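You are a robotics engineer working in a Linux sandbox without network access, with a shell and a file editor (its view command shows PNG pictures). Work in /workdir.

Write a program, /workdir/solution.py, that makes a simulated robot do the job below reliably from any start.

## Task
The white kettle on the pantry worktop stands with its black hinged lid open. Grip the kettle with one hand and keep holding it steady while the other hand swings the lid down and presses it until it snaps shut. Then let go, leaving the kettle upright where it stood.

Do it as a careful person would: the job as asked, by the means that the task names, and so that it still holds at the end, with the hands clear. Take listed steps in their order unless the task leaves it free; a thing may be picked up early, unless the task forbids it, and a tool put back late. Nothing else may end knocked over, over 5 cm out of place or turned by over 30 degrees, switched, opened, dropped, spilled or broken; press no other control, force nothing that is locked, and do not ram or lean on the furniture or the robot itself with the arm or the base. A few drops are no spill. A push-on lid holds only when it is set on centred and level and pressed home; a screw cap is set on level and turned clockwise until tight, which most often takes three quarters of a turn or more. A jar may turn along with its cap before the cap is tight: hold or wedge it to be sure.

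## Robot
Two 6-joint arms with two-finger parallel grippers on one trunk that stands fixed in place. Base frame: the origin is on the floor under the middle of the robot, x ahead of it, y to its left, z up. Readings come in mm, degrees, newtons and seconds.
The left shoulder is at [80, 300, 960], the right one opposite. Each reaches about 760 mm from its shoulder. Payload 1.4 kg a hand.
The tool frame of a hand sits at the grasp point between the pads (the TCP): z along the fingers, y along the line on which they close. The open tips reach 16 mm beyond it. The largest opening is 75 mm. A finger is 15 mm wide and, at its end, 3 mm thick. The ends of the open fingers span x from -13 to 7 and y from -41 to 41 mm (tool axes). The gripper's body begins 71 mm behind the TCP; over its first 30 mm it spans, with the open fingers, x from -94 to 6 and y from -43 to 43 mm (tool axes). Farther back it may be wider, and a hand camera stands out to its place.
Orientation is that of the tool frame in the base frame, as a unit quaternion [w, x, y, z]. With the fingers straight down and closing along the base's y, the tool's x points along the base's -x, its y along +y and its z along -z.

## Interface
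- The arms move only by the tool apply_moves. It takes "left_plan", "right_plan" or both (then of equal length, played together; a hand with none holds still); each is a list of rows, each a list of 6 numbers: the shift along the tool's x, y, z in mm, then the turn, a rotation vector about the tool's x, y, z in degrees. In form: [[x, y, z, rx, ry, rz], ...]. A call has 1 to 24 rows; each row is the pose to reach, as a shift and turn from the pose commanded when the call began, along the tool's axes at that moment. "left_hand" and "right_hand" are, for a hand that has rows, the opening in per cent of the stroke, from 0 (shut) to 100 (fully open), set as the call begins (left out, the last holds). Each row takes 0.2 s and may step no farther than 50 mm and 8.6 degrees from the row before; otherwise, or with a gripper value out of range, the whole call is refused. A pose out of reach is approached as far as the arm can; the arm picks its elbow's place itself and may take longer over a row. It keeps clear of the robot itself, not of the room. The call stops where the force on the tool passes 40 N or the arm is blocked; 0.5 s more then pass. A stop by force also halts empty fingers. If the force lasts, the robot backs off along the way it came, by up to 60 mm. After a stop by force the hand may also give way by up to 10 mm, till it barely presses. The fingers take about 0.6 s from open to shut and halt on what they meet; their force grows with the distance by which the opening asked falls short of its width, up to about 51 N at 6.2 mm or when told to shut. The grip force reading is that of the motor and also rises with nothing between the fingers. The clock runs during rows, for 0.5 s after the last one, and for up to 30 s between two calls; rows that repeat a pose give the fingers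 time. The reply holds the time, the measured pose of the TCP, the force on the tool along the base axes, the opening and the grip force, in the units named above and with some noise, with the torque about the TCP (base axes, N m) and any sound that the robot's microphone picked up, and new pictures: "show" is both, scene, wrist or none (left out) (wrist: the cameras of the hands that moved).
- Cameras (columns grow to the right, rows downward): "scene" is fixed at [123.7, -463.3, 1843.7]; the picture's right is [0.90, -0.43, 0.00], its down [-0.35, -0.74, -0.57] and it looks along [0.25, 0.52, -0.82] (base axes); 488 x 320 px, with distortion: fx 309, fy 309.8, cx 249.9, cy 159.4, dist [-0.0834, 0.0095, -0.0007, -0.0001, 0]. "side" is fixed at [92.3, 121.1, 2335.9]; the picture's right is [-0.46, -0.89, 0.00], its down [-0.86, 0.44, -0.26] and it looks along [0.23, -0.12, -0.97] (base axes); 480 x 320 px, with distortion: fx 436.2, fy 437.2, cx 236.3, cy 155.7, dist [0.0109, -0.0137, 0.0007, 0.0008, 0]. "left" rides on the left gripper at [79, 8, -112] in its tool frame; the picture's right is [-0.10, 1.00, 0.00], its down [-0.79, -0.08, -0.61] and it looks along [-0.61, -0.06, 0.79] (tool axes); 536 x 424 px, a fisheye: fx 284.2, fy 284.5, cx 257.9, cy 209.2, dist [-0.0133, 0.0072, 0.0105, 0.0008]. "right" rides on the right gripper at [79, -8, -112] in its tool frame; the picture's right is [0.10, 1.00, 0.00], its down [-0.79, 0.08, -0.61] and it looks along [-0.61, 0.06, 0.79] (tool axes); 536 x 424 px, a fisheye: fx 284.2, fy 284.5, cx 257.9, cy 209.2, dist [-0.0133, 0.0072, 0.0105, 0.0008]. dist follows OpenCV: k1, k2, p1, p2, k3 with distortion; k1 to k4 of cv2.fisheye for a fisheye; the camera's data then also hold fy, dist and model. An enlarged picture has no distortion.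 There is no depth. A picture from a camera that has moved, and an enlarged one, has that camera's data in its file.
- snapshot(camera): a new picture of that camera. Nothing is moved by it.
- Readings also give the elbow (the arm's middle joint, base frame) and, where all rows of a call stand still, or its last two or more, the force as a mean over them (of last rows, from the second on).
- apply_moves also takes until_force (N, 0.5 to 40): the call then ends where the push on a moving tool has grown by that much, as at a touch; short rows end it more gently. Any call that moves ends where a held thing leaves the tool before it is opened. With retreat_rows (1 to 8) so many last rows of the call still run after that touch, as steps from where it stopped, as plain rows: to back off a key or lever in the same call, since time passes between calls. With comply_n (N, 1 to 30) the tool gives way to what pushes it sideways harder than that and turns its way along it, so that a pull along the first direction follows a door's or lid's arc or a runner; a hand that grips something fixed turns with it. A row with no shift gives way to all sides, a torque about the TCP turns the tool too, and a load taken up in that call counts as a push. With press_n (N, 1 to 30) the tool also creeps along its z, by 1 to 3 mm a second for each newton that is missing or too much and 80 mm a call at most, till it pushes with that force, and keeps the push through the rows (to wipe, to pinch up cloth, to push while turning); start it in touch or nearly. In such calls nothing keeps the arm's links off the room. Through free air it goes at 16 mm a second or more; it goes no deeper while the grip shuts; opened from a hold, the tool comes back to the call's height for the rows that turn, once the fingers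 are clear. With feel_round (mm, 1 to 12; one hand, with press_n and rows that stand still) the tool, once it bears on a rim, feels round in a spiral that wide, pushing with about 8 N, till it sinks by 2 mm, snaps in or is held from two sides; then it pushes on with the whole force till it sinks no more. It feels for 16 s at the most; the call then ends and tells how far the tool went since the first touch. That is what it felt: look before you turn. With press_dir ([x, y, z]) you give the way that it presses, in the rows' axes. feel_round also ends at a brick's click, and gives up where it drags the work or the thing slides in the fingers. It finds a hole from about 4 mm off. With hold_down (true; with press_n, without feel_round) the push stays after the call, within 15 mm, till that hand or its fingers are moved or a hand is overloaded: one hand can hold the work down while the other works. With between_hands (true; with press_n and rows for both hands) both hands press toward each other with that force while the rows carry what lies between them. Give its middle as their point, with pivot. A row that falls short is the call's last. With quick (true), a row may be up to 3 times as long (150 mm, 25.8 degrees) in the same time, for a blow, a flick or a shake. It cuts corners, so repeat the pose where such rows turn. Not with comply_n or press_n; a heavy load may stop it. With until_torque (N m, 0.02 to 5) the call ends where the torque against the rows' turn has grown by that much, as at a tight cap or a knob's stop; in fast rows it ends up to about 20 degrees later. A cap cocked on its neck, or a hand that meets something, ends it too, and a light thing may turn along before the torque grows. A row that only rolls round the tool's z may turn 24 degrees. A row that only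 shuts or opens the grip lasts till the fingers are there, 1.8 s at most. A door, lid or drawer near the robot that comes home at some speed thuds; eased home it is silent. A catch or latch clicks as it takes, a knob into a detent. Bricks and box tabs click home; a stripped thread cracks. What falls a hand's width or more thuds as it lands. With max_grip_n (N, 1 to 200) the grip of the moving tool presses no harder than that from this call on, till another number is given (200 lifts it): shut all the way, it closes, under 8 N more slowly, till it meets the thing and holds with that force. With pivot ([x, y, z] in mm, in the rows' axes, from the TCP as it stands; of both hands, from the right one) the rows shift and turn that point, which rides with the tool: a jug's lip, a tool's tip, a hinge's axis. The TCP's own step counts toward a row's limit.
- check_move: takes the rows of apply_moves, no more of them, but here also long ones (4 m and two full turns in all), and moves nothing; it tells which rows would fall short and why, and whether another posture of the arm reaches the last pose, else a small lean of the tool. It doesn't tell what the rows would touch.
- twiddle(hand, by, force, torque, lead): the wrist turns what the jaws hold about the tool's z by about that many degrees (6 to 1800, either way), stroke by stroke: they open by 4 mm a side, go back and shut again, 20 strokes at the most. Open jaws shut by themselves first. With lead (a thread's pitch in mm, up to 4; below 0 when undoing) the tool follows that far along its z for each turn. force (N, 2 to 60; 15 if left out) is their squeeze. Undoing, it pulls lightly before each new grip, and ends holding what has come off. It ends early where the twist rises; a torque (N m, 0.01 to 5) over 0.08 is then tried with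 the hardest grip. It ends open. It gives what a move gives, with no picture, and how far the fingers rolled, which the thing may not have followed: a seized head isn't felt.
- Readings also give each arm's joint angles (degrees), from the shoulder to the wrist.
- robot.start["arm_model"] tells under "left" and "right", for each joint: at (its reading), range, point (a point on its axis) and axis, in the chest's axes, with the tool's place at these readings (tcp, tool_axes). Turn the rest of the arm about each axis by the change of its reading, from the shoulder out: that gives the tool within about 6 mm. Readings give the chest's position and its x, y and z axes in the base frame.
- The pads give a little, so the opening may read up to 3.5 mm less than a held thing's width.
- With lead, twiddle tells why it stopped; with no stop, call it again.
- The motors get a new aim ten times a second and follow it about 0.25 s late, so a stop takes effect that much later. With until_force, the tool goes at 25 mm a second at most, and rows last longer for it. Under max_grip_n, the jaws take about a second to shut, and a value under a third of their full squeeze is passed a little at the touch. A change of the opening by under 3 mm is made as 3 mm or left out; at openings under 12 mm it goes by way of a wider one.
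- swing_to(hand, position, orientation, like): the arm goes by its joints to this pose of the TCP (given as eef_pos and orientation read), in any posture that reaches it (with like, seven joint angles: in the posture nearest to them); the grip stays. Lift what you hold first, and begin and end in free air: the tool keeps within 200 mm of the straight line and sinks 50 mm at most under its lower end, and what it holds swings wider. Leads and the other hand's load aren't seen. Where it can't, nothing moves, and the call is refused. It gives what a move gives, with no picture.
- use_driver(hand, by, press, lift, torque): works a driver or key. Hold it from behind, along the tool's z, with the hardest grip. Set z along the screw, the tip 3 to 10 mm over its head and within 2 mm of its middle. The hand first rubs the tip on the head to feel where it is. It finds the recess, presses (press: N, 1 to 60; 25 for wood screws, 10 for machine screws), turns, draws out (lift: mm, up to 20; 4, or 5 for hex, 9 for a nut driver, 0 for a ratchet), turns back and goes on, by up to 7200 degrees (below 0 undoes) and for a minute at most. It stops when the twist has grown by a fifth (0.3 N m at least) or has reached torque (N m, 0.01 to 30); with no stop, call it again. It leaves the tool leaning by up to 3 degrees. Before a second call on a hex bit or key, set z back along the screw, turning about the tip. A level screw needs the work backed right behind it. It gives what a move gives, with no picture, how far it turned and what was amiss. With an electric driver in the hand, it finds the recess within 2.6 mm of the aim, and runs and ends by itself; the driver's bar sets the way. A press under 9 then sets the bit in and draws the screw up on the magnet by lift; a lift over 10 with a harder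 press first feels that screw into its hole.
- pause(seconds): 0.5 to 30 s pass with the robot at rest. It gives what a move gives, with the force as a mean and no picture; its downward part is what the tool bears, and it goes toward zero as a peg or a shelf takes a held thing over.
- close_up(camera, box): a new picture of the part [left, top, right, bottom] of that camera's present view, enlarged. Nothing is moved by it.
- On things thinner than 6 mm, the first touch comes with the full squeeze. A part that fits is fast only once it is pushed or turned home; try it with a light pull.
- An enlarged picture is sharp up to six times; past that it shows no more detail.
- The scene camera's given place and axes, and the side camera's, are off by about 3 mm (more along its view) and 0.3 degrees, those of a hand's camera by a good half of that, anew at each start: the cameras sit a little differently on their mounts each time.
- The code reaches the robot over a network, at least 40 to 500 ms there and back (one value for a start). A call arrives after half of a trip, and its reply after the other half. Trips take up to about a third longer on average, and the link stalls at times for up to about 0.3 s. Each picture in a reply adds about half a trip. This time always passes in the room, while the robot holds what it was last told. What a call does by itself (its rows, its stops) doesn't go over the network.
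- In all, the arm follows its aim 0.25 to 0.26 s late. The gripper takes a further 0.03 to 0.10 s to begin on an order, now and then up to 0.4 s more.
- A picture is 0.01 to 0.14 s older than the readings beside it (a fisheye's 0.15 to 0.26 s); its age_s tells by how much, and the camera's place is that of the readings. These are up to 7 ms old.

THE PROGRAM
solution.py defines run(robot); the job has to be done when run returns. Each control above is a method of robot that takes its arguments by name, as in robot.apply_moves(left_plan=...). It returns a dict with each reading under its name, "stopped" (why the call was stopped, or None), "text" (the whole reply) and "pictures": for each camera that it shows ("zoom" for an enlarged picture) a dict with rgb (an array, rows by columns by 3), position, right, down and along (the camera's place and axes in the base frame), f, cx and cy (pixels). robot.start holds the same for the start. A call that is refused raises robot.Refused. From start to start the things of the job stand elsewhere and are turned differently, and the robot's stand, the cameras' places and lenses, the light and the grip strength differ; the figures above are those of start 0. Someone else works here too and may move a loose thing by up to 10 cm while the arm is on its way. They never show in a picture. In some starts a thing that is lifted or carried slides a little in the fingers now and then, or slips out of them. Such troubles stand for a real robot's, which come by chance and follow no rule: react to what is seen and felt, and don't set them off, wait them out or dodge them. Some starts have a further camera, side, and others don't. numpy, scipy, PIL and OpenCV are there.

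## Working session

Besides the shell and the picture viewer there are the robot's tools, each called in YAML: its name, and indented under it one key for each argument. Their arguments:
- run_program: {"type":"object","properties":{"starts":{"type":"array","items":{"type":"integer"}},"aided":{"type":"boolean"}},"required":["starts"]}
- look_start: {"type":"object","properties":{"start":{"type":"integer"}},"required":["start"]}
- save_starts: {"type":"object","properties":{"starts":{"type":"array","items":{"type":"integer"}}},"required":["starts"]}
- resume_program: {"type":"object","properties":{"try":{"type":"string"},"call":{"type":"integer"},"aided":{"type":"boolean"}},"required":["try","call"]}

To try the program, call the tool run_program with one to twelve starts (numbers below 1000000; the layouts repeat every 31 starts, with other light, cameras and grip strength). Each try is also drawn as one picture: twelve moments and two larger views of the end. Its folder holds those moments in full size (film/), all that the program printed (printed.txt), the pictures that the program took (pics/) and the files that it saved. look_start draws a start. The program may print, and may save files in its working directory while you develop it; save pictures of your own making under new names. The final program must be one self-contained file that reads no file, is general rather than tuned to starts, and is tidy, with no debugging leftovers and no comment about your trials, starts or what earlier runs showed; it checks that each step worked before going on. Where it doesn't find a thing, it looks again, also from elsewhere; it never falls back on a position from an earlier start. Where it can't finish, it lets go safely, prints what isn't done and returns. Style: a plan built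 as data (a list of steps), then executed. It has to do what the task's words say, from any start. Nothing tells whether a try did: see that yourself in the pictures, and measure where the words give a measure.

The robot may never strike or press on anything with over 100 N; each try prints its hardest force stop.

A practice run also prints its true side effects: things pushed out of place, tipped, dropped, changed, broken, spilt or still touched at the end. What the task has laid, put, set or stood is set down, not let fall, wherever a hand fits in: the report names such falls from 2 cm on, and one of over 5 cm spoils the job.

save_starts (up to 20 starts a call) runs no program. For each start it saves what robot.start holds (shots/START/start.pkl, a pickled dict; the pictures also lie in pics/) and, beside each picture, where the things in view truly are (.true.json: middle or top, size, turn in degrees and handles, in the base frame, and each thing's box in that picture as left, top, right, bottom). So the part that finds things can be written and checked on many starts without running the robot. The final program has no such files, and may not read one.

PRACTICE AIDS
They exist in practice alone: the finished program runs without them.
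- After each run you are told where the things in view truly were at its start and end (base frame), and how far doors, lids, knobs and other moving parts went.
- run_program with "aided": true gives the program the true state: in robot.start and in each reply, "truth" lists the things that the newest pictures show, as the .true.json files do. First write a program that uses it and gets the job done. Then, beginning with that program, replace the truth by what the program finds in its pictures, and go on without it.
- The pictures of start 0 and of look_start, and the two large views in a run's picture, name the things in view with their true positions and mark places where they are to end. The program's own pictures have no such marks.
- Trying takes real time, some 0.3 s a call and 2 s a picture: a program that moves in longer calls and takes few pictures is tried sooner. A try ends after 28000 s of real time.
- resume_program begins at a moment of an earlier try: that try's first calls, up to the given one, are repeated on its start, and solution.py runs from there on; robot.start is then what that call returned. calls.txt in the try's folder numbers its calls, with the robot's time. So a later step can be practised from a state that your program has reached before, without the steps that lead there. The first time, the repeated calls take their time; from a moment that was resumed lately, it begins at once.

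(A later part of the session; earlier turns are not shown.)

```bash
cd /workdir; cat > tab.py <<'E'
import pickle,json,numpy as np
for i in range(31):
    s=pickle.load(open(f'shots/{i}/start.pkl','rb'))
    T={}
    for c in s['pictures']:
        for t in json.load(open(f'shots/{i}/pics/000_{c}.true.json'))['things']: T[t['name']]=t
    k=T['kettle'];l=T['kettle lid']
    print(i,list(s['pictures']),'K',k['centre'],k['size'],k['yaw'],k['foot_top_z'],'H',k['handles'],'| L',l['centre'],l['handles'],l['axis'],l['pivot'],l['now'],l['shut_open'],'| sw',T.get('kettle switch',{}).get('handles'))
    print('    ',{n:t['centre'] for n,t in T.items() if not n.startswith('kettle')}, s['left_eef_pos'],s['right_eef_pos'],s['chest position'], s['pictures']['scene']['position'])
E
python3 tab.py
```

```text
0 ['scene', 'right', 'left', 'side'] K [481.0, 19.0, 1008.0] [219.0, 156.0, 196.0] 0.0 [910.0, 1106.0] H [[575.0, 19.0, 1023.0]] | L [503.0, 20.0, 1166.0] [[524.0, 19.0, 1186.0]] [0.0, 1.0, 0.0] [511.0, 19.0, 1109.0] 81.9 [0.0, 82.0] | sw [[508.0, -82.0, 936.0]]
     {'bread roll': [498.0, 290.0, 933.0], 'teaspoon': [478.0, -380.0, 917.0], 'mug': [498.0, -210.0, 957.0], 'side plate': [498.0, 530.0, 920.0], 'coffee machine switch': [693.0, -348.0, 928.0], 'pantry unit cupboard door': [427.0, -128.0, 515.0], 'snack cupboard second door': [407.0, 430.0, 480.0]} [306.2, 302.7, 884.2] [304.5, -299.8, 884.1] [-0.1, -0.2, 960.1] [ 123.7 -463.3 1843.7]
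1 ['scene', 'right', 'left', 'side'] K [572.0, -4.0, 1008.0] [219.0, 156.0, 196.0] -86.0 [910.0, 1106.0] H [[578.0, -98.0, 1023.0]] | L [574.0, -26.0, 1166.0] [[575.0, -47.0, 1186.0]] [1.0, 0.06, 0.0] [574.0, -34.0, 1109.0] 81.9 [0.0, 82.0] | sw [[473.0, -37.0, 936.0]]
     {'mug': [551.0, 670.0, 957.0], 'bread roll': [498.0, 240.0, 933.0], 'teaspoon': [478.0, -430.0, 917.0], 'side plate': [498.0, 480.0, 920.0], 'sandwich press switch': [647.0, 240.0, 938.0], 'coffee machine switch': [693.0, -398.0, 928.0], 'pantry unit cupboard door': [427.0, -178.0, 515.0], 'snack cupboard second door': [407.0, 380.0, 480.0]} [305.7, 302.8, 884.5] [306.5, -300.3, 884.4] [-0.0, 0.0, 960.0] [ 334.7  507.1 1884.1]
2 ['scene', 'right', 'left', 'side'] K [546.0, -8.0, 1008.0] [219.0, 156.0, 196.0] -79.0 [910.0, 1106.0] H [[563.0, -100.0, 1023.0]] | L [550.0, -29.0, 1166.0] [[554.0, -50.0, 1186.0]] [0.98, 0.19, 0.0] [551.0, -37.0, 1109.0] 81.9 [0.0, 82.0] | sw [[452.0, -53.0, 936.0]]
     {'bread roll': [448.0, 290.0, 933.0], 'teaspoon': [428.0, -380.0, 917.0], 'side plate': [448.0, 530.0, 920.0], 'sandwich press switch': [597.0, 290.0, 938.0], 'mug': [448.0, -210.0, 957.0], 'sandwich press plate': [711.0, 400.0, 1003.0], 'coffee machine switch': [643.0, -348.0, 928.0], 'sandwich press': [734.0, 400.0, 944.0]} [302.5, 298.1, 1032.6] [238.3, -460.4, 1034.2] [-0.1, -0.3, 960.0] [ 384.8  564.3 1857.8]
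3 ['scene', 'right', 'left', 'side'] K [483.0, -4.0, 1008.0] [219.0, 156.0, 196.0] -133.0 [910.0, 1106.0] H [[419.0, -72.0, 1023.0]] | L [469.0, -20.0, 1166.0] [[454.0, -35.0, 1186.0]] [0.73, -0.69, 0.0] [463.0, -26.0, 1109.0] 81.9 [0.0, 82.0] | sw [[392.0, 46.0, 936.0]]
     {'mug': [551.0, 670.0, 957.0], 'bread roll': [498.0, 240.0, 933.0], 'teaspoon': [478.0, -430.0, 917.0], 'side plate': [498.0, 480.0, 920.0], 'sandwich press switch': [647.0, 240.0, 938.0], 'coffee machine switch': [693.0, -398.0, 928.0], 'pantry unit cupboard door': [427.0, -178.0, 515.0], 'snack cupboard second door': [407.0, 380.0, 480.0]} [302.7, 301.5, 889.3] [308.1, -300.4, 884.6] [-0.0, 0.1, 960.1] [ 503.8  545.  1834. ]
4 ['scene', 'right', 'left', 'side'] K [571.0, 19.0, 1008.0] [219.0, 156.0, 196.0] 174.0 [910.0, 1106.0] H [[478.0, 28.0, 1023.0]] | L [549.0, 21.0, 1166.0] [[528.0, 23.0, 1186.0]] [-0.1, -1.0, 0.0] [541.0, 22.0, 1109.0] 81.9 [0.0, 82.0] | sw [[554.0, 122.0, 936.0]]
     {'bread roll': [598.0, 240.0, 933.0], 'mug': [651.0, 670.0, 957.0], 'teaspoon': [578.0, -430.0, 917.0], 'side plate': [598.0, 480.0, 920.0], 'pantry unit cupboard door': [527.0, -178.0, 515.0], 'snack cupboard second door': [507.0, 380.0, 480.0]} [397.5, 300.4, 885.8] [396.2, -299.8, 884.7] [0.1, -0.0, 960.0] [ 345.5  748.4 1576.6]
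5 ['scene', 'right', 'left', 'side'] K [536.0, 65.0, 1008.0] [219.0, 156.0, 196.0] -153.0 [910.0, 1106.0] H [[452.0, 23.0, 1023.0]] | L [517.0, 55.0, 1166.0] [[498.0, 46.0, 1186.0]] [0.45, -0.89, 0.0] [509.0, 51.0, 1109.0] 81.9 [0.0, 82.0] | sw [[467.0, 143.0, 936.0]]
     {'bread roll': [548.0, 290.0, 933.0], 'teaspoon': [528.0, -380.0, 917.0], 'mug': [548.0, -210.0, 957.0], 'side plate': [548.0, 530.0, 920.0], 'sandwich press switch': [697.0, 290.0, 938.0], 'pantry unit cupboard door': [477.0, -128.0, 515.0]} [306.3, 299.7, 885.3] [306.1, -298.9, 884.3] [0.0, 0.2, 960.2] [  20.7  566.9 1679.5]
6 ['scene', 'right', 'left', 'side'] K [562.0, 3.0, 1008.0] [219.0, 156.0, 196.0] -69.0 [910.0, 1106.0] H [[595.0, -85.0, 1023.0]] | L [570.0, -18.0, 1166.0] [[577.0, -38.0, 1186.0]] [0.94, 0.35, 0.0] [573.0, -26.0, 1109.0] 81.9 [0.0, 82.0] | sw [[477.0, -58.0, 936.0]]
     {'mug': [551.0, 670.0, 957.0], 'bread roll': [498.0, 240.0, 933.0], 'teaspoon': [478.0, -430.0, 917.0], 'side plate': [498.0, 480.0, 920.0], 'coffee machine switch': [693.0, -398.0, 928.0], 'pantry unit cupboard door': [427.0, -178.0, 515.0], 'snack cupboard second door': [407.0, 380.0, 480.0]} [307.3, 302.0, 884.1] [308.2, -300.3, 883.6] [0.1, -0.1, 960.0] [  -9.1  794.  1985. ]
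7 ['scene', 'right', 'left', 'side'] K [459.0, -15.0, 1008.0] [219.0, 156.0, 196.0] 79.0 [910.0, 1106.0] H [[477.0, 77.0, 1023.0]] | L [463.0, 6.0, 1166.0] [[467.0, 27.0, 1186.0]] [-0.98, 0.19, 0.0] [465.0, 14.0, 1109.0] 81.9 [0.0, 82.0] | sw [[563.0, -8.0, 936.0]]
     {'mug': [551.0, 670.0, 957.0], 'bread roll': [498.0, 240.0, 933.0], 'teaspoon': [478.0, -430.0, 917.0], 'side plate': [498.0, 480.0, 920.0], 'sandwich press switch': [647.0, 240.0, 938.0], 'coffee machine switch': [693.0, -398.0, 928.0], 'pantry unit cupboard door': [427.0, -178.0, 515.0], 'snack cupboard second door': [407.0, 380.0, 480.0]} [306.3, 301.6, 885.4] [307.9, -302.3, 884.5] [-0.1, 0.0, 959.9] [  98.5 -426.9 1859.6]
8 ['scene', 'right', 'left', 'side'] K [463.0, -47.0, 1008.0] [219.0, 156.0, 196.0] -10.0 [910.0, 1106.0] H [[555.0, -63.0, 1023.0]] | L [484.0, -50.0, 1166.0] [[505.0, -54.0, 1186.0]] [0.18, 0.98, 0.0] [493.0, -52.0, 1109.0] 81.9 [0.0, 82.0] | sw [[471.0, -151.0, 936.0]]
     {'bread roll': [448.0, 190.0, 933.0], 'side plate': [448.0, 430.0, 920.0], 'teaspoon': [428.0, -480.0, 917.0], 'mug': [501.0, 620.0, 957.0], 'sandwich press switch': [597.0, 190.0, 938.0], 'sandwich press plate': [711.0, 300.0, 1003.0], 'coffee machine switch': [643.0, -448.0, 928.0], 'microwave timer dial': [548.0, 647.0, 1007.0], 'microwave power dial': [548.0, 647.0, 1104.0], 'sandwich press': [734.0, 300.0, 944.0]} [306.0, 301.3, 1033.0] [236.3, -463.3, 1034.4] [0.1, 0.0, 960.2] [-249.9 -763.5 2038.3]
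9 ['scene', 'right', 'left', 'side'] K [437.0, -69.0, 1008.0] [219.0, 156.0, 196.0] -119.0 [910.0, 1106.0] H [[391.0, -150.0, 1023.0]] | L [427.0, -88.0, 1166.0] [[416.0, -106.0, 1186.0]] [0.87, -0.48, 0.0] [422.0, -95.0, 1109.0] 81.9 [0.0, 82.0] | sw [[336.0, -43.0, 936.0]]
     {'bread roll': [448.0, 190.0, 933.0], 'side plate': [448.0, 430.0, 920.0], 'teaspoon': [428.0, -480.0, 917.0], 'mug': [501.0, 620.0, 957.0], 'sandwich press switch': [597.0, 190.0, 938.0], 'sandwich press plate': [711.0, 300.0, 1003.0], 'microwave timer dial': [548.0, 647.0, 1007.0], 'microwave power dial': [548.0, 647.0, 1104.0], 'sandwich press': [734.0, 300.0, 944.0]} [306.5, 299.8, 1033.2] [236.5, -462.8, 1034.3] [0.0, -0.0, 959.9] [ 532.7  503.2 1860.9]
10 ['scene', 'right', 'left', 'side'] K [562.0, -53.0, 1008.0] [219.0, 156.0, 196.0] -133.0 [910.0, 1106.0] H [[498.0, -121.0, 1023.0]] | L [548.0, -69.0, 1166.0] [[533.0, -84.0, 1186.0]] [0.73, -0.68, 0.0] [542.0, -75.0, 1109.0] 81.9 [0.0, 82.0] | sw [[471.0, -3.0, 936.0]]
     {'mug': [601.0, 620.0, 957.0], 'bread roll': [548.0, 190.0, 933.0], 'side plate': [548.0, 430.0, 920.0], 'teaspoon': [528.0, -480.0, 917.0], 'sandwich press switch': [697.0, 190.0, 938.0], 'pantry unit cupboard door': [477.0, -228.0, 515.0], 'snack cupboard second door': [457.0, 330.0, 480.0]} [308.0, 298.2, 885.4] [306.3, -302.3, 884.7] [0.0, 0.1, 960.1] [ 520.3 -547.  1871.6]
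11 ['scene', 'right', 'left', 'side'] K [516.0, -20.0, 1008.0] [219.0, 156.0, 196.0] -109.0 [910.0, 1106.0] H [[485.0, -108.0, 1023.0]] | L [509.0, -40.0, 1166.0] [[502.0, -60.0, 1186.0]] [0.94, -0.33, 0.0] [506.0, -48.0, 1109.0] 81.9 [0.0, 82.0] | sw [[412.0, -12.0, 936.0]]
     {'mug': [551.0, 670.0, 957.0], 'bread roll': [498.0, 240.0, 933.0], 'teaspoon': [478.0, -430.0, 917.0], 'side plate': [498.0, 480.0, 920.0], 'sandwich press switch': [647.0, 240.0, 938.0], 'coffee machine switch': [693.0, -398.0, 928.0], 'pantry unit cupboard door': [427.0, -178.0, 515.0], 'snack cupboard second door': [407.0, 380.0, 480.0]} [306.0, 301.4, 884.1] [305.5, -300.4, 883.9] [0.1, -0.1, 960.0] [   3.4  710.7 2066. ]
12 ['scene', 'right', 'left', 'side'] K [471.0, 20.0, 1008.0] [219.0, 156.0, 196.0] -94.0 [910.0, 1106.0] H [[465.0, -74.0, 1023.0]] | L [470.0, -2.0, 1166.0] [[468.0, -23.0, 1186.0]] [1.0, -0.06, 0.0] [469.0, -10.0, 1109.0] 81.9 [0.0, 82.0] | sw [[369.0, 0.0, 936.0]]
     {'mug': [498.0, -260.0, 957.0], 'teaspoon': [478.0, -430.0, 917.0], 'bread roll': [498.0, 240.0, 933.0], 'side plate': [498.0, 480.0, 920.0], 'sandwich press switch': [647.0, 240.0, 938.0], 'coffee machine switch': [693.0, -398.0, 928.0], 'pantry unit cupboard door': [427.0, -178.0, 515.0], 'snack cupboard second door': [407.0, 380.0, 480.0]} [270.6, 292.4, 874.8] [305.6, -300.0, 884.6] [-0.2, -0.0, 959.9] [-155.9  496.3 1621.2]
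13 ['scene', 'right', 'left', 'side'] K [528.0, -36.0, 1008.0] [219.0, 156.0, 196.0] 98.0 [910.0, 1106.0] H [[515.0, 57.0, 1023.0]] | L [524.0, -14.0, 1166.0] [[522.0, 7.0, 1186.0]] [-0.99, -0.14, 0.0] [524.0, -6.0, 1109.0] 81.9 [0.0, 82.0] | sw [[624.0, 4.0, 936.0]]
     {'mug': [551.0, 670.0, 957.0], 'bread roll': [498.0, 240.0, 933.0], 'teaspoon': [478.0, -430.0, 917.0], 'side plate': [498.0, 480.0, 920.0], 'sandwich press switch': [647.0, 240.0, 938.0], 'coffee machine switch': [693.0, -398.0, 928.0], 'pantry unit cupboard door': [427.0, -178.0, 515.0], 'snack cupboard second door': [407.0, 380.0, 480.0]} [306.0, 299.5, 885.5] [305.9, -301.2, 884.5] [-0.0, -0.0, 960.1] [ -88.2 -469.8 1681.6]
14 ['scene', 'right', 'left', 'side'] K [531.0, 20.0, 1008.0] [219.0, 156.0, 196.0] 172.0 [910.0, 1106.0] H [[438.0, 33.0, 1023.0]] | L [509.0, 22.0, 1166.0] [[489.0, 26.0, 1186.0]] [-0.15, -0.99, 0.0] [501.0, 24.0, 1109.0] 81.9 [0.0, 82.0] | sw [[520.0, 123.0, 936.0]]
     {'bread roll': [548.0, 290.0, 933.0], 'teaspoon': [528.0, -380.0, 917.0], 'mug': [548.0, -210.0, 957.0], 'side plate': [548.0, 530.0, 920.0], 'coffee machine switch': [743.0, -348.0, 928.0], 'pantry unit cupboard door': [477.0, -128.0, 515.0]} [305.7, 300.7, 885.3] [306.8, -298.1, 884.6] [0.2, -0.0, 959.9] [  68.5 -606.8 2161.1]
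15 ['scene', 'right', 'left', 'side'] K [504.0, 8.0, 1008.0] [219.0, 156.0, 196.0] 90.0 [910.0, 1106.0] H [[504.0, 102.0, 1023.0]] | L [503.0, 30.0, 1166.0] [[504.0, 51.0, 1186.0]] [-1.0, 0.0, 0.0] [504.0, 39.0, 1109.0] 81.9 [0.0, 82.0] | sw [[605.0, 35.0, 936.0]]
     {'mug': [551.0, 670.0, 957.0], 'bread roll': [498.0, 240.0, 933.0], 'teaspoon': [478.0, -430.0, 917.0], 'side plate': [498.0, 480.0, 920.0], 'coffee machine switch': [693.0, -398.0, 928.0], 'pantry unit cupboard door': [427.0, -178.0, 515.0], 'snack cupboard second door': [407.0, 380.0, 480.0]} [306.4, 302.3, 884.3] [305.5, -302.1, 884.0] [0.1, 0.1, 960.1] [-110.7 -545.4 1596.8]
16 ['scene', 'right', 'left', 'side'] K [516.0, -32.0, 1008.0] [219.0, 156.0, 196.0] 166.0 [910.0, 1106.0] H [[426.0, -10.0, 1023.0]] | L [495.0, -28.0, 1166.0] [[475.0, -22.0, 1186.0]] [-0.24, -0.97, 0.0] [487.0, -25.0, 1109.0] 81.9 [0.0, 82.0] | sw [[515.0, 72.0, 936.0]]
     {'mug': [551.0, 620.0, 957.0], 'bread roll': [498.0, 190.0, 933.0], 'side plate': [498.0, 430.0, 920.0], 'teaspoon': [478.0, -480.0, 917.0], 'sandwich press switch': [647.0, 190.0, 938.0], 'pantry unit cupboard door': [427.0, -228.0, 515.0], 'coffee machine switch': [693.0, -448.0, 928.0], 'snack cupboard second door': [407.0, 330.0, 480.0]} [306.3, 300.1, 884.9] [307.6, -298.9, 884.5] [-0.0, 0.0, 959.9] [ 157.4  531.8 1801.4]
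17 ['scene', 'right', 'left', 'side'] K [484.0, 17.0, 1008.0] [219.0, 156.0, 196.0] -12.0 [910.0, 1106.0] H [[575.0, -2.0, 1023.0]] | L [505.0, 13.0, 1166.0] [[526.0, 8.0, 1186.0]] [0.21, 0.98, 0.0] [513.0, 11.0, 1109.0] 81.9 [0.0, 82.0] | sw [[489.0, -87.0, 936.0]]
     {'bread roll': [448.0, 240.0, 933.0], 'teaspoon': [428.0, -430.0, 917.0], 'side plate': [448.0, 480.0, 920.0], 'mug': [501.0, 670.0, 957.0], 'sandwich press switch': [597.0, 240.0, 938.0], 'sandwich press plate': [711.0, 350.0, 1003.0], 'coffee machine switch': [643.0, -398.0, 928.0], 'sandwich press': [734.0, 350.0, 944.0]} [306.6, 300.3, 1033.6] [237.0, -461.8, 1034.3] [0.1, -0.1, 960.0] [-167.5  753.5 1953.7]
18 ['scene', 'right', 'left', 'side'] K [589.0, -14.0, 1008.0] [219.0, 156.0, 196.0] -113.0 [910.0, 1106.0] H [[551.0, -100.0, 1023.0]] | L [580.0, -34.0, 1166.0] [[572.0, -53.0, 1186.0]] [0.92, -0.4, 0.0] [577.0, -41.0, 1109.0] 81.9 [0.0, 82.0] | sw [[485.0, 2.0, 936.0]]
     {'mug': [651.0, 670.0, 957.0], 'bread roll': [598.0, 240.0, 933.0], 'teaspoon': [578.0, -430.0, 917.0], 'side plate': [598.0, 480.0, 920.0], 'sandwich press switch': [747.0, 240.0, 938.0], 'coffee machine switch': [793.0, -398.0, 928.0], 'pantry unit cupboard door': [527.0, -178.0, 515.0], 'snack cupboard second door': [507.0, 380.0, 480.0]} [398.2, 303.1, 885.3] [398.4, -298.5, 884.4] [0.2, -0.1, 960.1] [ 695.2  699.1 1655.9]
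19 ['scene', 'right', 'left', 'side'] K [561.0, -110.0, 1008.0] [219.0, 156.0, 196.0] -165.0 [910.0, 1106.0] H [[470.0, -134.0, 1023.0]] | L [540.0, -116.0, 1166.0] [[519.0, -121.0, 1186.0]] [0.26, -0.97, 0.0] [532.0, -118.0, 1109.0] 81.9 [0.0, 82.0] | sw [[509.0, -19.0, 936.0]]
     {'mug': [551.0, 620.0, 957.0], 'bread roll': [498.0, 190.0, 933.0], 'side plate': [498.0, 430.0, 920.0], 'teaspoon': [478.0, -480.0, 917.0], 'sandwich press switch': [647.0, 190.0, 938.0], 'pantry unit cupboard door': [427.0, -228.0, 515.0], 'coffee machine switch': [693.0, -448.0, 928.0], 'snack cupboard second door': [407.0, 330.0, 480.0]} [305.1, 298.5, 891.7] [307.7, -302.0, 885.1] [0.0, 0.1, 960.0] [ 153.5  648.8 1675.9]
20 ['scene', 'right', 'left', 'side'] K [555.0, -7.0, 1008.0] [219.0, 156.0, 196.0] 85.0 [910.0, 1106.0] H [[564.0, 86.0, 1023.0]] | L [557.0, 15.0, 1166.0] [[559.0, 36.0, 1186.0]] [-1.0, 0.1, 0.0] [558.0, 23.0, 1109.0] 81.9 [0.0, 82.0] | sw None
     {'mug': [551.0, 670.0, 957.0], 'bread roll': [498.0, 240.0, 933.0], 'teaspoon': [478.0, -430.0, 917.0], 'side plate': [498.0, 480.0, 920.0], 'sandwich press switch': [647.0, 240.0, 938.0], 'coffee machine switch': [693.0, -398.0, 928.0], 'pantry unit cupboard door': [427.0, -178.0, 515.0], 'snack cupboard second door': [407.0, 380.0, 480.0]} [305.0, 301.1, 884.4] [305.5, -299.9, 884.2] [-0.0, -0.0, 960.0] [ 124.1 -559.5 1759.5]
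21 ['scene', 'right', 'left', 'side'] K [547.0, -15.0, 1008.0] [219.0, 156.0, 196.0] 54.0 [910.0, 1106.0] H [[602.0, 60.0, 1023.0]] | L [559.0, 3.0, 1166.0] [[572.0, 20.0, 1186.0]] [-0.8, 0.59, 0.0] [565.0, 9.0, 1109.0] 81.9 [0.0, 82.0] | sw [[644.0, -53.0, 936.0]]
     {'mug': [548.0, -260.0, 957.0], 'bread roll': [548.0, 240.0, 933.0], 'teaspoon': [528.0, -430.0, 917.0], 'side plate': [548.0, 480.0, 920.0], 'sandwich press switch': [697.0, 240.0, 938.0], 'pantry unit cupboard door': [477.0, -178.0, 515.0], 'snack cupboard second door': [457.0, 380.0, 480.0], 'coffee machine switch': [743.0, -398.0, 928.0]} [306.0, 299.6, 885.5] [306.8, -298.5, 884.8] [0.0, -0.1, 959.9] [ -81.1 -804.9 1924.3]
22 ['scene', 'right', 'left', 'side'] K [481.0, -35.0, 1008.0] [219.0, 156.0, 196.0] 149.0 [910.0, 1106.0] H [[401.0, 13.0, 1023.0]] | L [462.0, -24.0, 1166.0] [[444.0, -13.0, 1186.0]] [-0.51, -0.86, 0.0] [455.0, -20.0, 1109.0] 81.9 [0.0, 82.0] | sw [[510.0, 65.0, 936.0]]
     {'mug': [551.0, 670.0, 957.0], 'bread roll': [498.0, 240.0, 933.0], 'teaspoon': [478.0, -430.0, 917.0], 'side plate': [498.0, 480.0, 920.0], 'sandwich press switch': [647.0, 240.0, 938.0], 'coffee machine switch': [693.0, -398.0, 928.0], 'pantry unit cupboard door': [427.0, -178.0, 515.0], 'snack cupboard second door': [407.0, 380.0, 480.0]} [307.7, 301.5, 885.4] [307.2, -300.0, 884.8] [0.1, 0.1, 959.7] [ 616.9  595.4 1758.9]
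23 ['scene', 'right', 'left', 'side'] K [527.0, 75.0, 1008.0] [219.0, 156.0, 196.0] 179.0 [910.0, 1106.0] H [[433.0, 77.0, 1023.0]] | L [505.0, 75.0, 1166.0] [[484.0, 76.0, 1186.0]] [-0.01, -1.0, 0.0] [497.0, 76.0, 1109.0] 81.9 [0.0, 82.0] | sw [[501.0, 177.0, 936.0]]
     {'bread roll': [548.0, 290.0, 933.0], 'teaspoon': [528.0, -380.0, 917.0], 'mug': [548.0, -210.0, 957.0], 'side plate': [548.0, 530.0, 920.0], 'sandwich press switch': [697.0, 290.0, 938.0], 'coffee machine switch': [743.0, -348.0, 928.0], 'pantry unit cupboard door': [477.0, -128.0, 515.0]} [306.5, 300.3, 884.4] [304.3, -302.8, 883.9] [-0.1, -0.1, 960.0] [  92.3 -638.9 1659.2]
24 ['scene', 'right', 'left', 'side'] K [559.0, 47.0, 1008.0] [219.0, 156.0, 196.0] 73.0 [910.0, 1106.0] H [[587.0, 136.0, 1023.0]] | L [565.0, 68.0, 1166.0] [[572.0, 88.0, 1186.0]] [-0.95, 0.3, 0.0] [568.0, 76.0, 1109.0] 81.9 [0.0, 82.0] | sw [[664.0, 42.0, 936.0]]
     {'bread roll': [498.0, 290.0, 933.0], 'teaspoon': [478.0, -380.0, 917.0], 'mug': [498.0, -210.0, 957.0], 'side plate': [498.0, 530.0, 920.0], 'sandwich press switch': [647.0, 290.0, 938.0], 'coffee machine switch': [693.0, -348.0, 928.0], 'oat drink carton': [494.0, 498.0, 581.0], 'pantry unit cupboard door': [427.0, -128.0, 515.0], 'snack cupboard second door': [407.0, 430.0, 480.0]} [306.1, 301.9, 884.5] [306.1, -300.0, 884.3] [0.1, -0.1, 959.8] [ 307.9 -490.5 1887.3]
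25 ['scene', 'right', 'left', 'side'] K [554.0, 82.0, 1008.0] [219.0, 156.0, 196.0] -175.0 [910.0, 1106.0] H [[461.0, 73.0, 1023.0]] | L [532.0, 79.0, 1166.0] [[511.0, 78.0, 1186.0]] [0.09, -1.0, 0.0] [524.0, 79.0, 1109.0] 81.9 [0.0, 82.0] | sw [[518.0, 180.0, 936.0]]
     {'bread roll': [548.0, 290.0, 933.0], 'teaspoon': [528.0, -380.0, 917.0], 'mug': [548.0, -210.0, 957.0], 'side plate': [548.0, 530.0, 920.0], 'sandwich press switch': [697.0, 290.0, 938.0], 'coffee machine switch': [743.0, -348.0, 928.0], 'pantry unit cupboard door': [477.0, -128.0, 515.0]} [307.6, 299.6, 885.0] [306.0, -300.5, 884.3] [-0.2, 0.2, 960.1] [ 120.3  616.9 1696.5]
26 ['scene', 'right', 'left', 'side'] K [549.0, 44.0, 1008.0] [219.0, 156.0, 196.0] 108.0 [910.0, 1106.0] H [[520.0, 133.0, 1023.0]] | L [542.0, 64.0, 1166.0] [[536.0, 84.0, 1186.0]] [-0.95, -0.31, 0.0] [540.0, 72.0, 1109.0] 81.9 [0.0, 82.0] | sw [[637.0, 101.0, 936.0]]
     {'bread roll': [498.0, 290.0, 933.0], 'teaspoon': [478.0, -380.0, 917.0], 'mug': [498.0, -210.0, 957.0], 'side plate': [498.0, 530.0, 920.0], 'sandwich press switch': [647.0, 290.0, 938.0], 'coffee machine switch': [693.0, -348.0, 928.0], 'oat drink carton': [494.0, 498.0, 581.0], 'pantry unit cupboard door': [427.0, -128.0, 515.0], 'snack cupboard second door': [407.0, 430.0, 480.0]} [305.8, 299.5, 884.6] [306.4, -301.6, 884.1] [-0.1, 0.1, 960.0] [  -25.2 -1148.8  2221.7]
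27 ['scene', 'right', 'left', 'side'] K [502.0, -47.0, 1008.0] [219.0, 156.0, 196.0] -159.0 [910.0, 1106.0] H [[414.0, -80.0, 1023.0]] | L [481.0, -55.0, 1166.0] [[462.0, -62.0, 1186.0]] [0.35, -0.94, 0.0] [473.0, -58.0, 1109.0] 81.9 [0.0, 82.0] | sw [[441.0, 38.0, 936.0]]
     {'mug': [551.0, 620.0, 957.0], 'bread roll': [498.0, 190.0, 933.0], 'side plate': [498.0, 430.0, 920.0], 'teaspoon': [478.0, -480.0, 917.0], 'sandwich press switch': [647.0, 190.0, 938.0], 'pantry unit cupboard door': [427.0, -228.0, 515.0], 'coffee machine switch': [693.0, -448.0, 928.0], 'snack cupboard second door': [407.0, 330.0, 480.0]} [306.1, 300.2, 884.3] [303.8, -299.9, 884.3] [-0.1, -0.2, 960.2] [  99.3  480.4 1815.6]
28 ['scene', 'right', 'left', 'side'] K [586.0, -20.0, 1008.0] [219.0, 156.0, 196.0] 25.0 [910.0, 1106.0] H [[670.0, 20.0, 1023.0]] | L [605.0, -10.0, 1166.0] [[624.0, -2.0, 1186.0]] [-0.42, 0.91, 0.0] [613.0, -7.0, 1109.0] 81.9 [0.0, 82.0] | sw [[652.0, -100.0, 936.0]]
     {'mug': [651.0, 670.0, 957.0], 'bread roll': [598.0, 240.0, 933.0], 'teaspoon': [578.0, -430.0, 917.0], 'side plate': [598.0, 480.0, 920.0], 'sandwich press switch': [747.0, 240.0, 938.0], 'pantry unit cupboard door': [527.0, -178.0, 515.0], 'coffee machine switch': [793.0, -398.0, 928.0], 'snack cupboard second door': [507.0, 380.0, 480.0]} [399.1, 303.4, 884.7] [396.5, -299.8, 884.3] [-0.1, -0.1, 959.9] [-171.5 -667.7 1927.8]
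29 ['scene', 'right', 'left', 'side'] K [449.0, 72.0, 1008.0] [219.0, 156.0, 196.0] 161.0 [910.0, 1106.0] H [[361.0, 104.0, 1023.0]] | L [429.0, 79.0, 1166.0] [[409.0, 87.0, 1186.0]] [-0.33, -0.94, 0.0] [421.0, 82.0, 1109.0] 81.9 [0.0, 82.0] | sw [[458.0, 176.0, 936.0]]
     {'bread roll': [448.0, 290.0, 933.0], 'side plate': [448.0, 530.0, 920.0], 'teaspoon': [428.0, -380.0, 917.0], 'sandwich press switch': [597.0, 290.0, 938.0], 'mug': [501.0, 720.0, 957.0], 'sandwich press plate': [711.0, 400.0, 1003.0], 'sandwich press': [734.0, 400.0, 944.0]} [292.0, 377.5, 1033.8] [238.1, -464.8, 1035.0] [-0.0, -0.1, 960.2] [ 419.9  540.8 1924.8]
30 ['scene', 'right', 'left', 'side'] K [492.0, -37.0, 1008.0] [219.0, 156.0, 196.0] -132.0 [910.0, 1106.0] H [[429.0, -107.0, 1023.0]] | L [478.0, -54.0, 1166.0] [[463.0, -69.0, 1186.0]] [0.74, -0.67, 0.0] [472.0, -60.0, 1109.0] 81.9 [0.0, 82.0] | sw [[399.0, 11.0, 936.0]]
     {'mug': [551.0, 670.0, 957.0], 'bread roll': [498.0, 240.0, 933.0], 'teaspoon': [478.0, -430.0, 917.0], 'side plate': [498.0, 480.0, 920.0], 'sandwich press switch': [647.0, 240.0, 938.0], 'coffee machine switch': [693.0, -398.0, 928.0], 'pantry unit cupboard door': [427.0, -178.0, 515.0], 'snack cupboard second door': [407.0, 380.0, 480.0]} [306.5, 299.5, 885.4] [306.7, -301.9, 884.7] [-0.0, 0.1, 959.8] [ 660.8  463.8 1858.4]
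```

```bash
cd /workdir; cat > mont.py <<'E'
import pickle,json,numpy as np,cv2
for cam in ['scene','side']:
  for part in range(2):
    ims=[]
    for i in range(part*16,min(31,part*16+16)):
        s=pickle.load(open(f'shots/{i}/start.pkl','rb'))
        if cam in s['pictures']:
            im=s['pictures'][cam]['rgb'][:,:,::-1].copy()
        else: im=np.zeros((320,488,3),np.uint8)
        im=cv2.resize(im,(488,320)); cv2.putText(im,str(i),(5,20),0,0.7,(0,0,255),2); ims.append(im)
    while len(ims)<16: ims.append(np.zeros_like(ims[0]))
    cv2.imwrite(f'pics/m_{cam}_{part}.png',np.vstack([np.hstack(ims[r*4:r*4+4]) for r in range(4)]))
E
python3 mont.py
```

```text
(no output)
```

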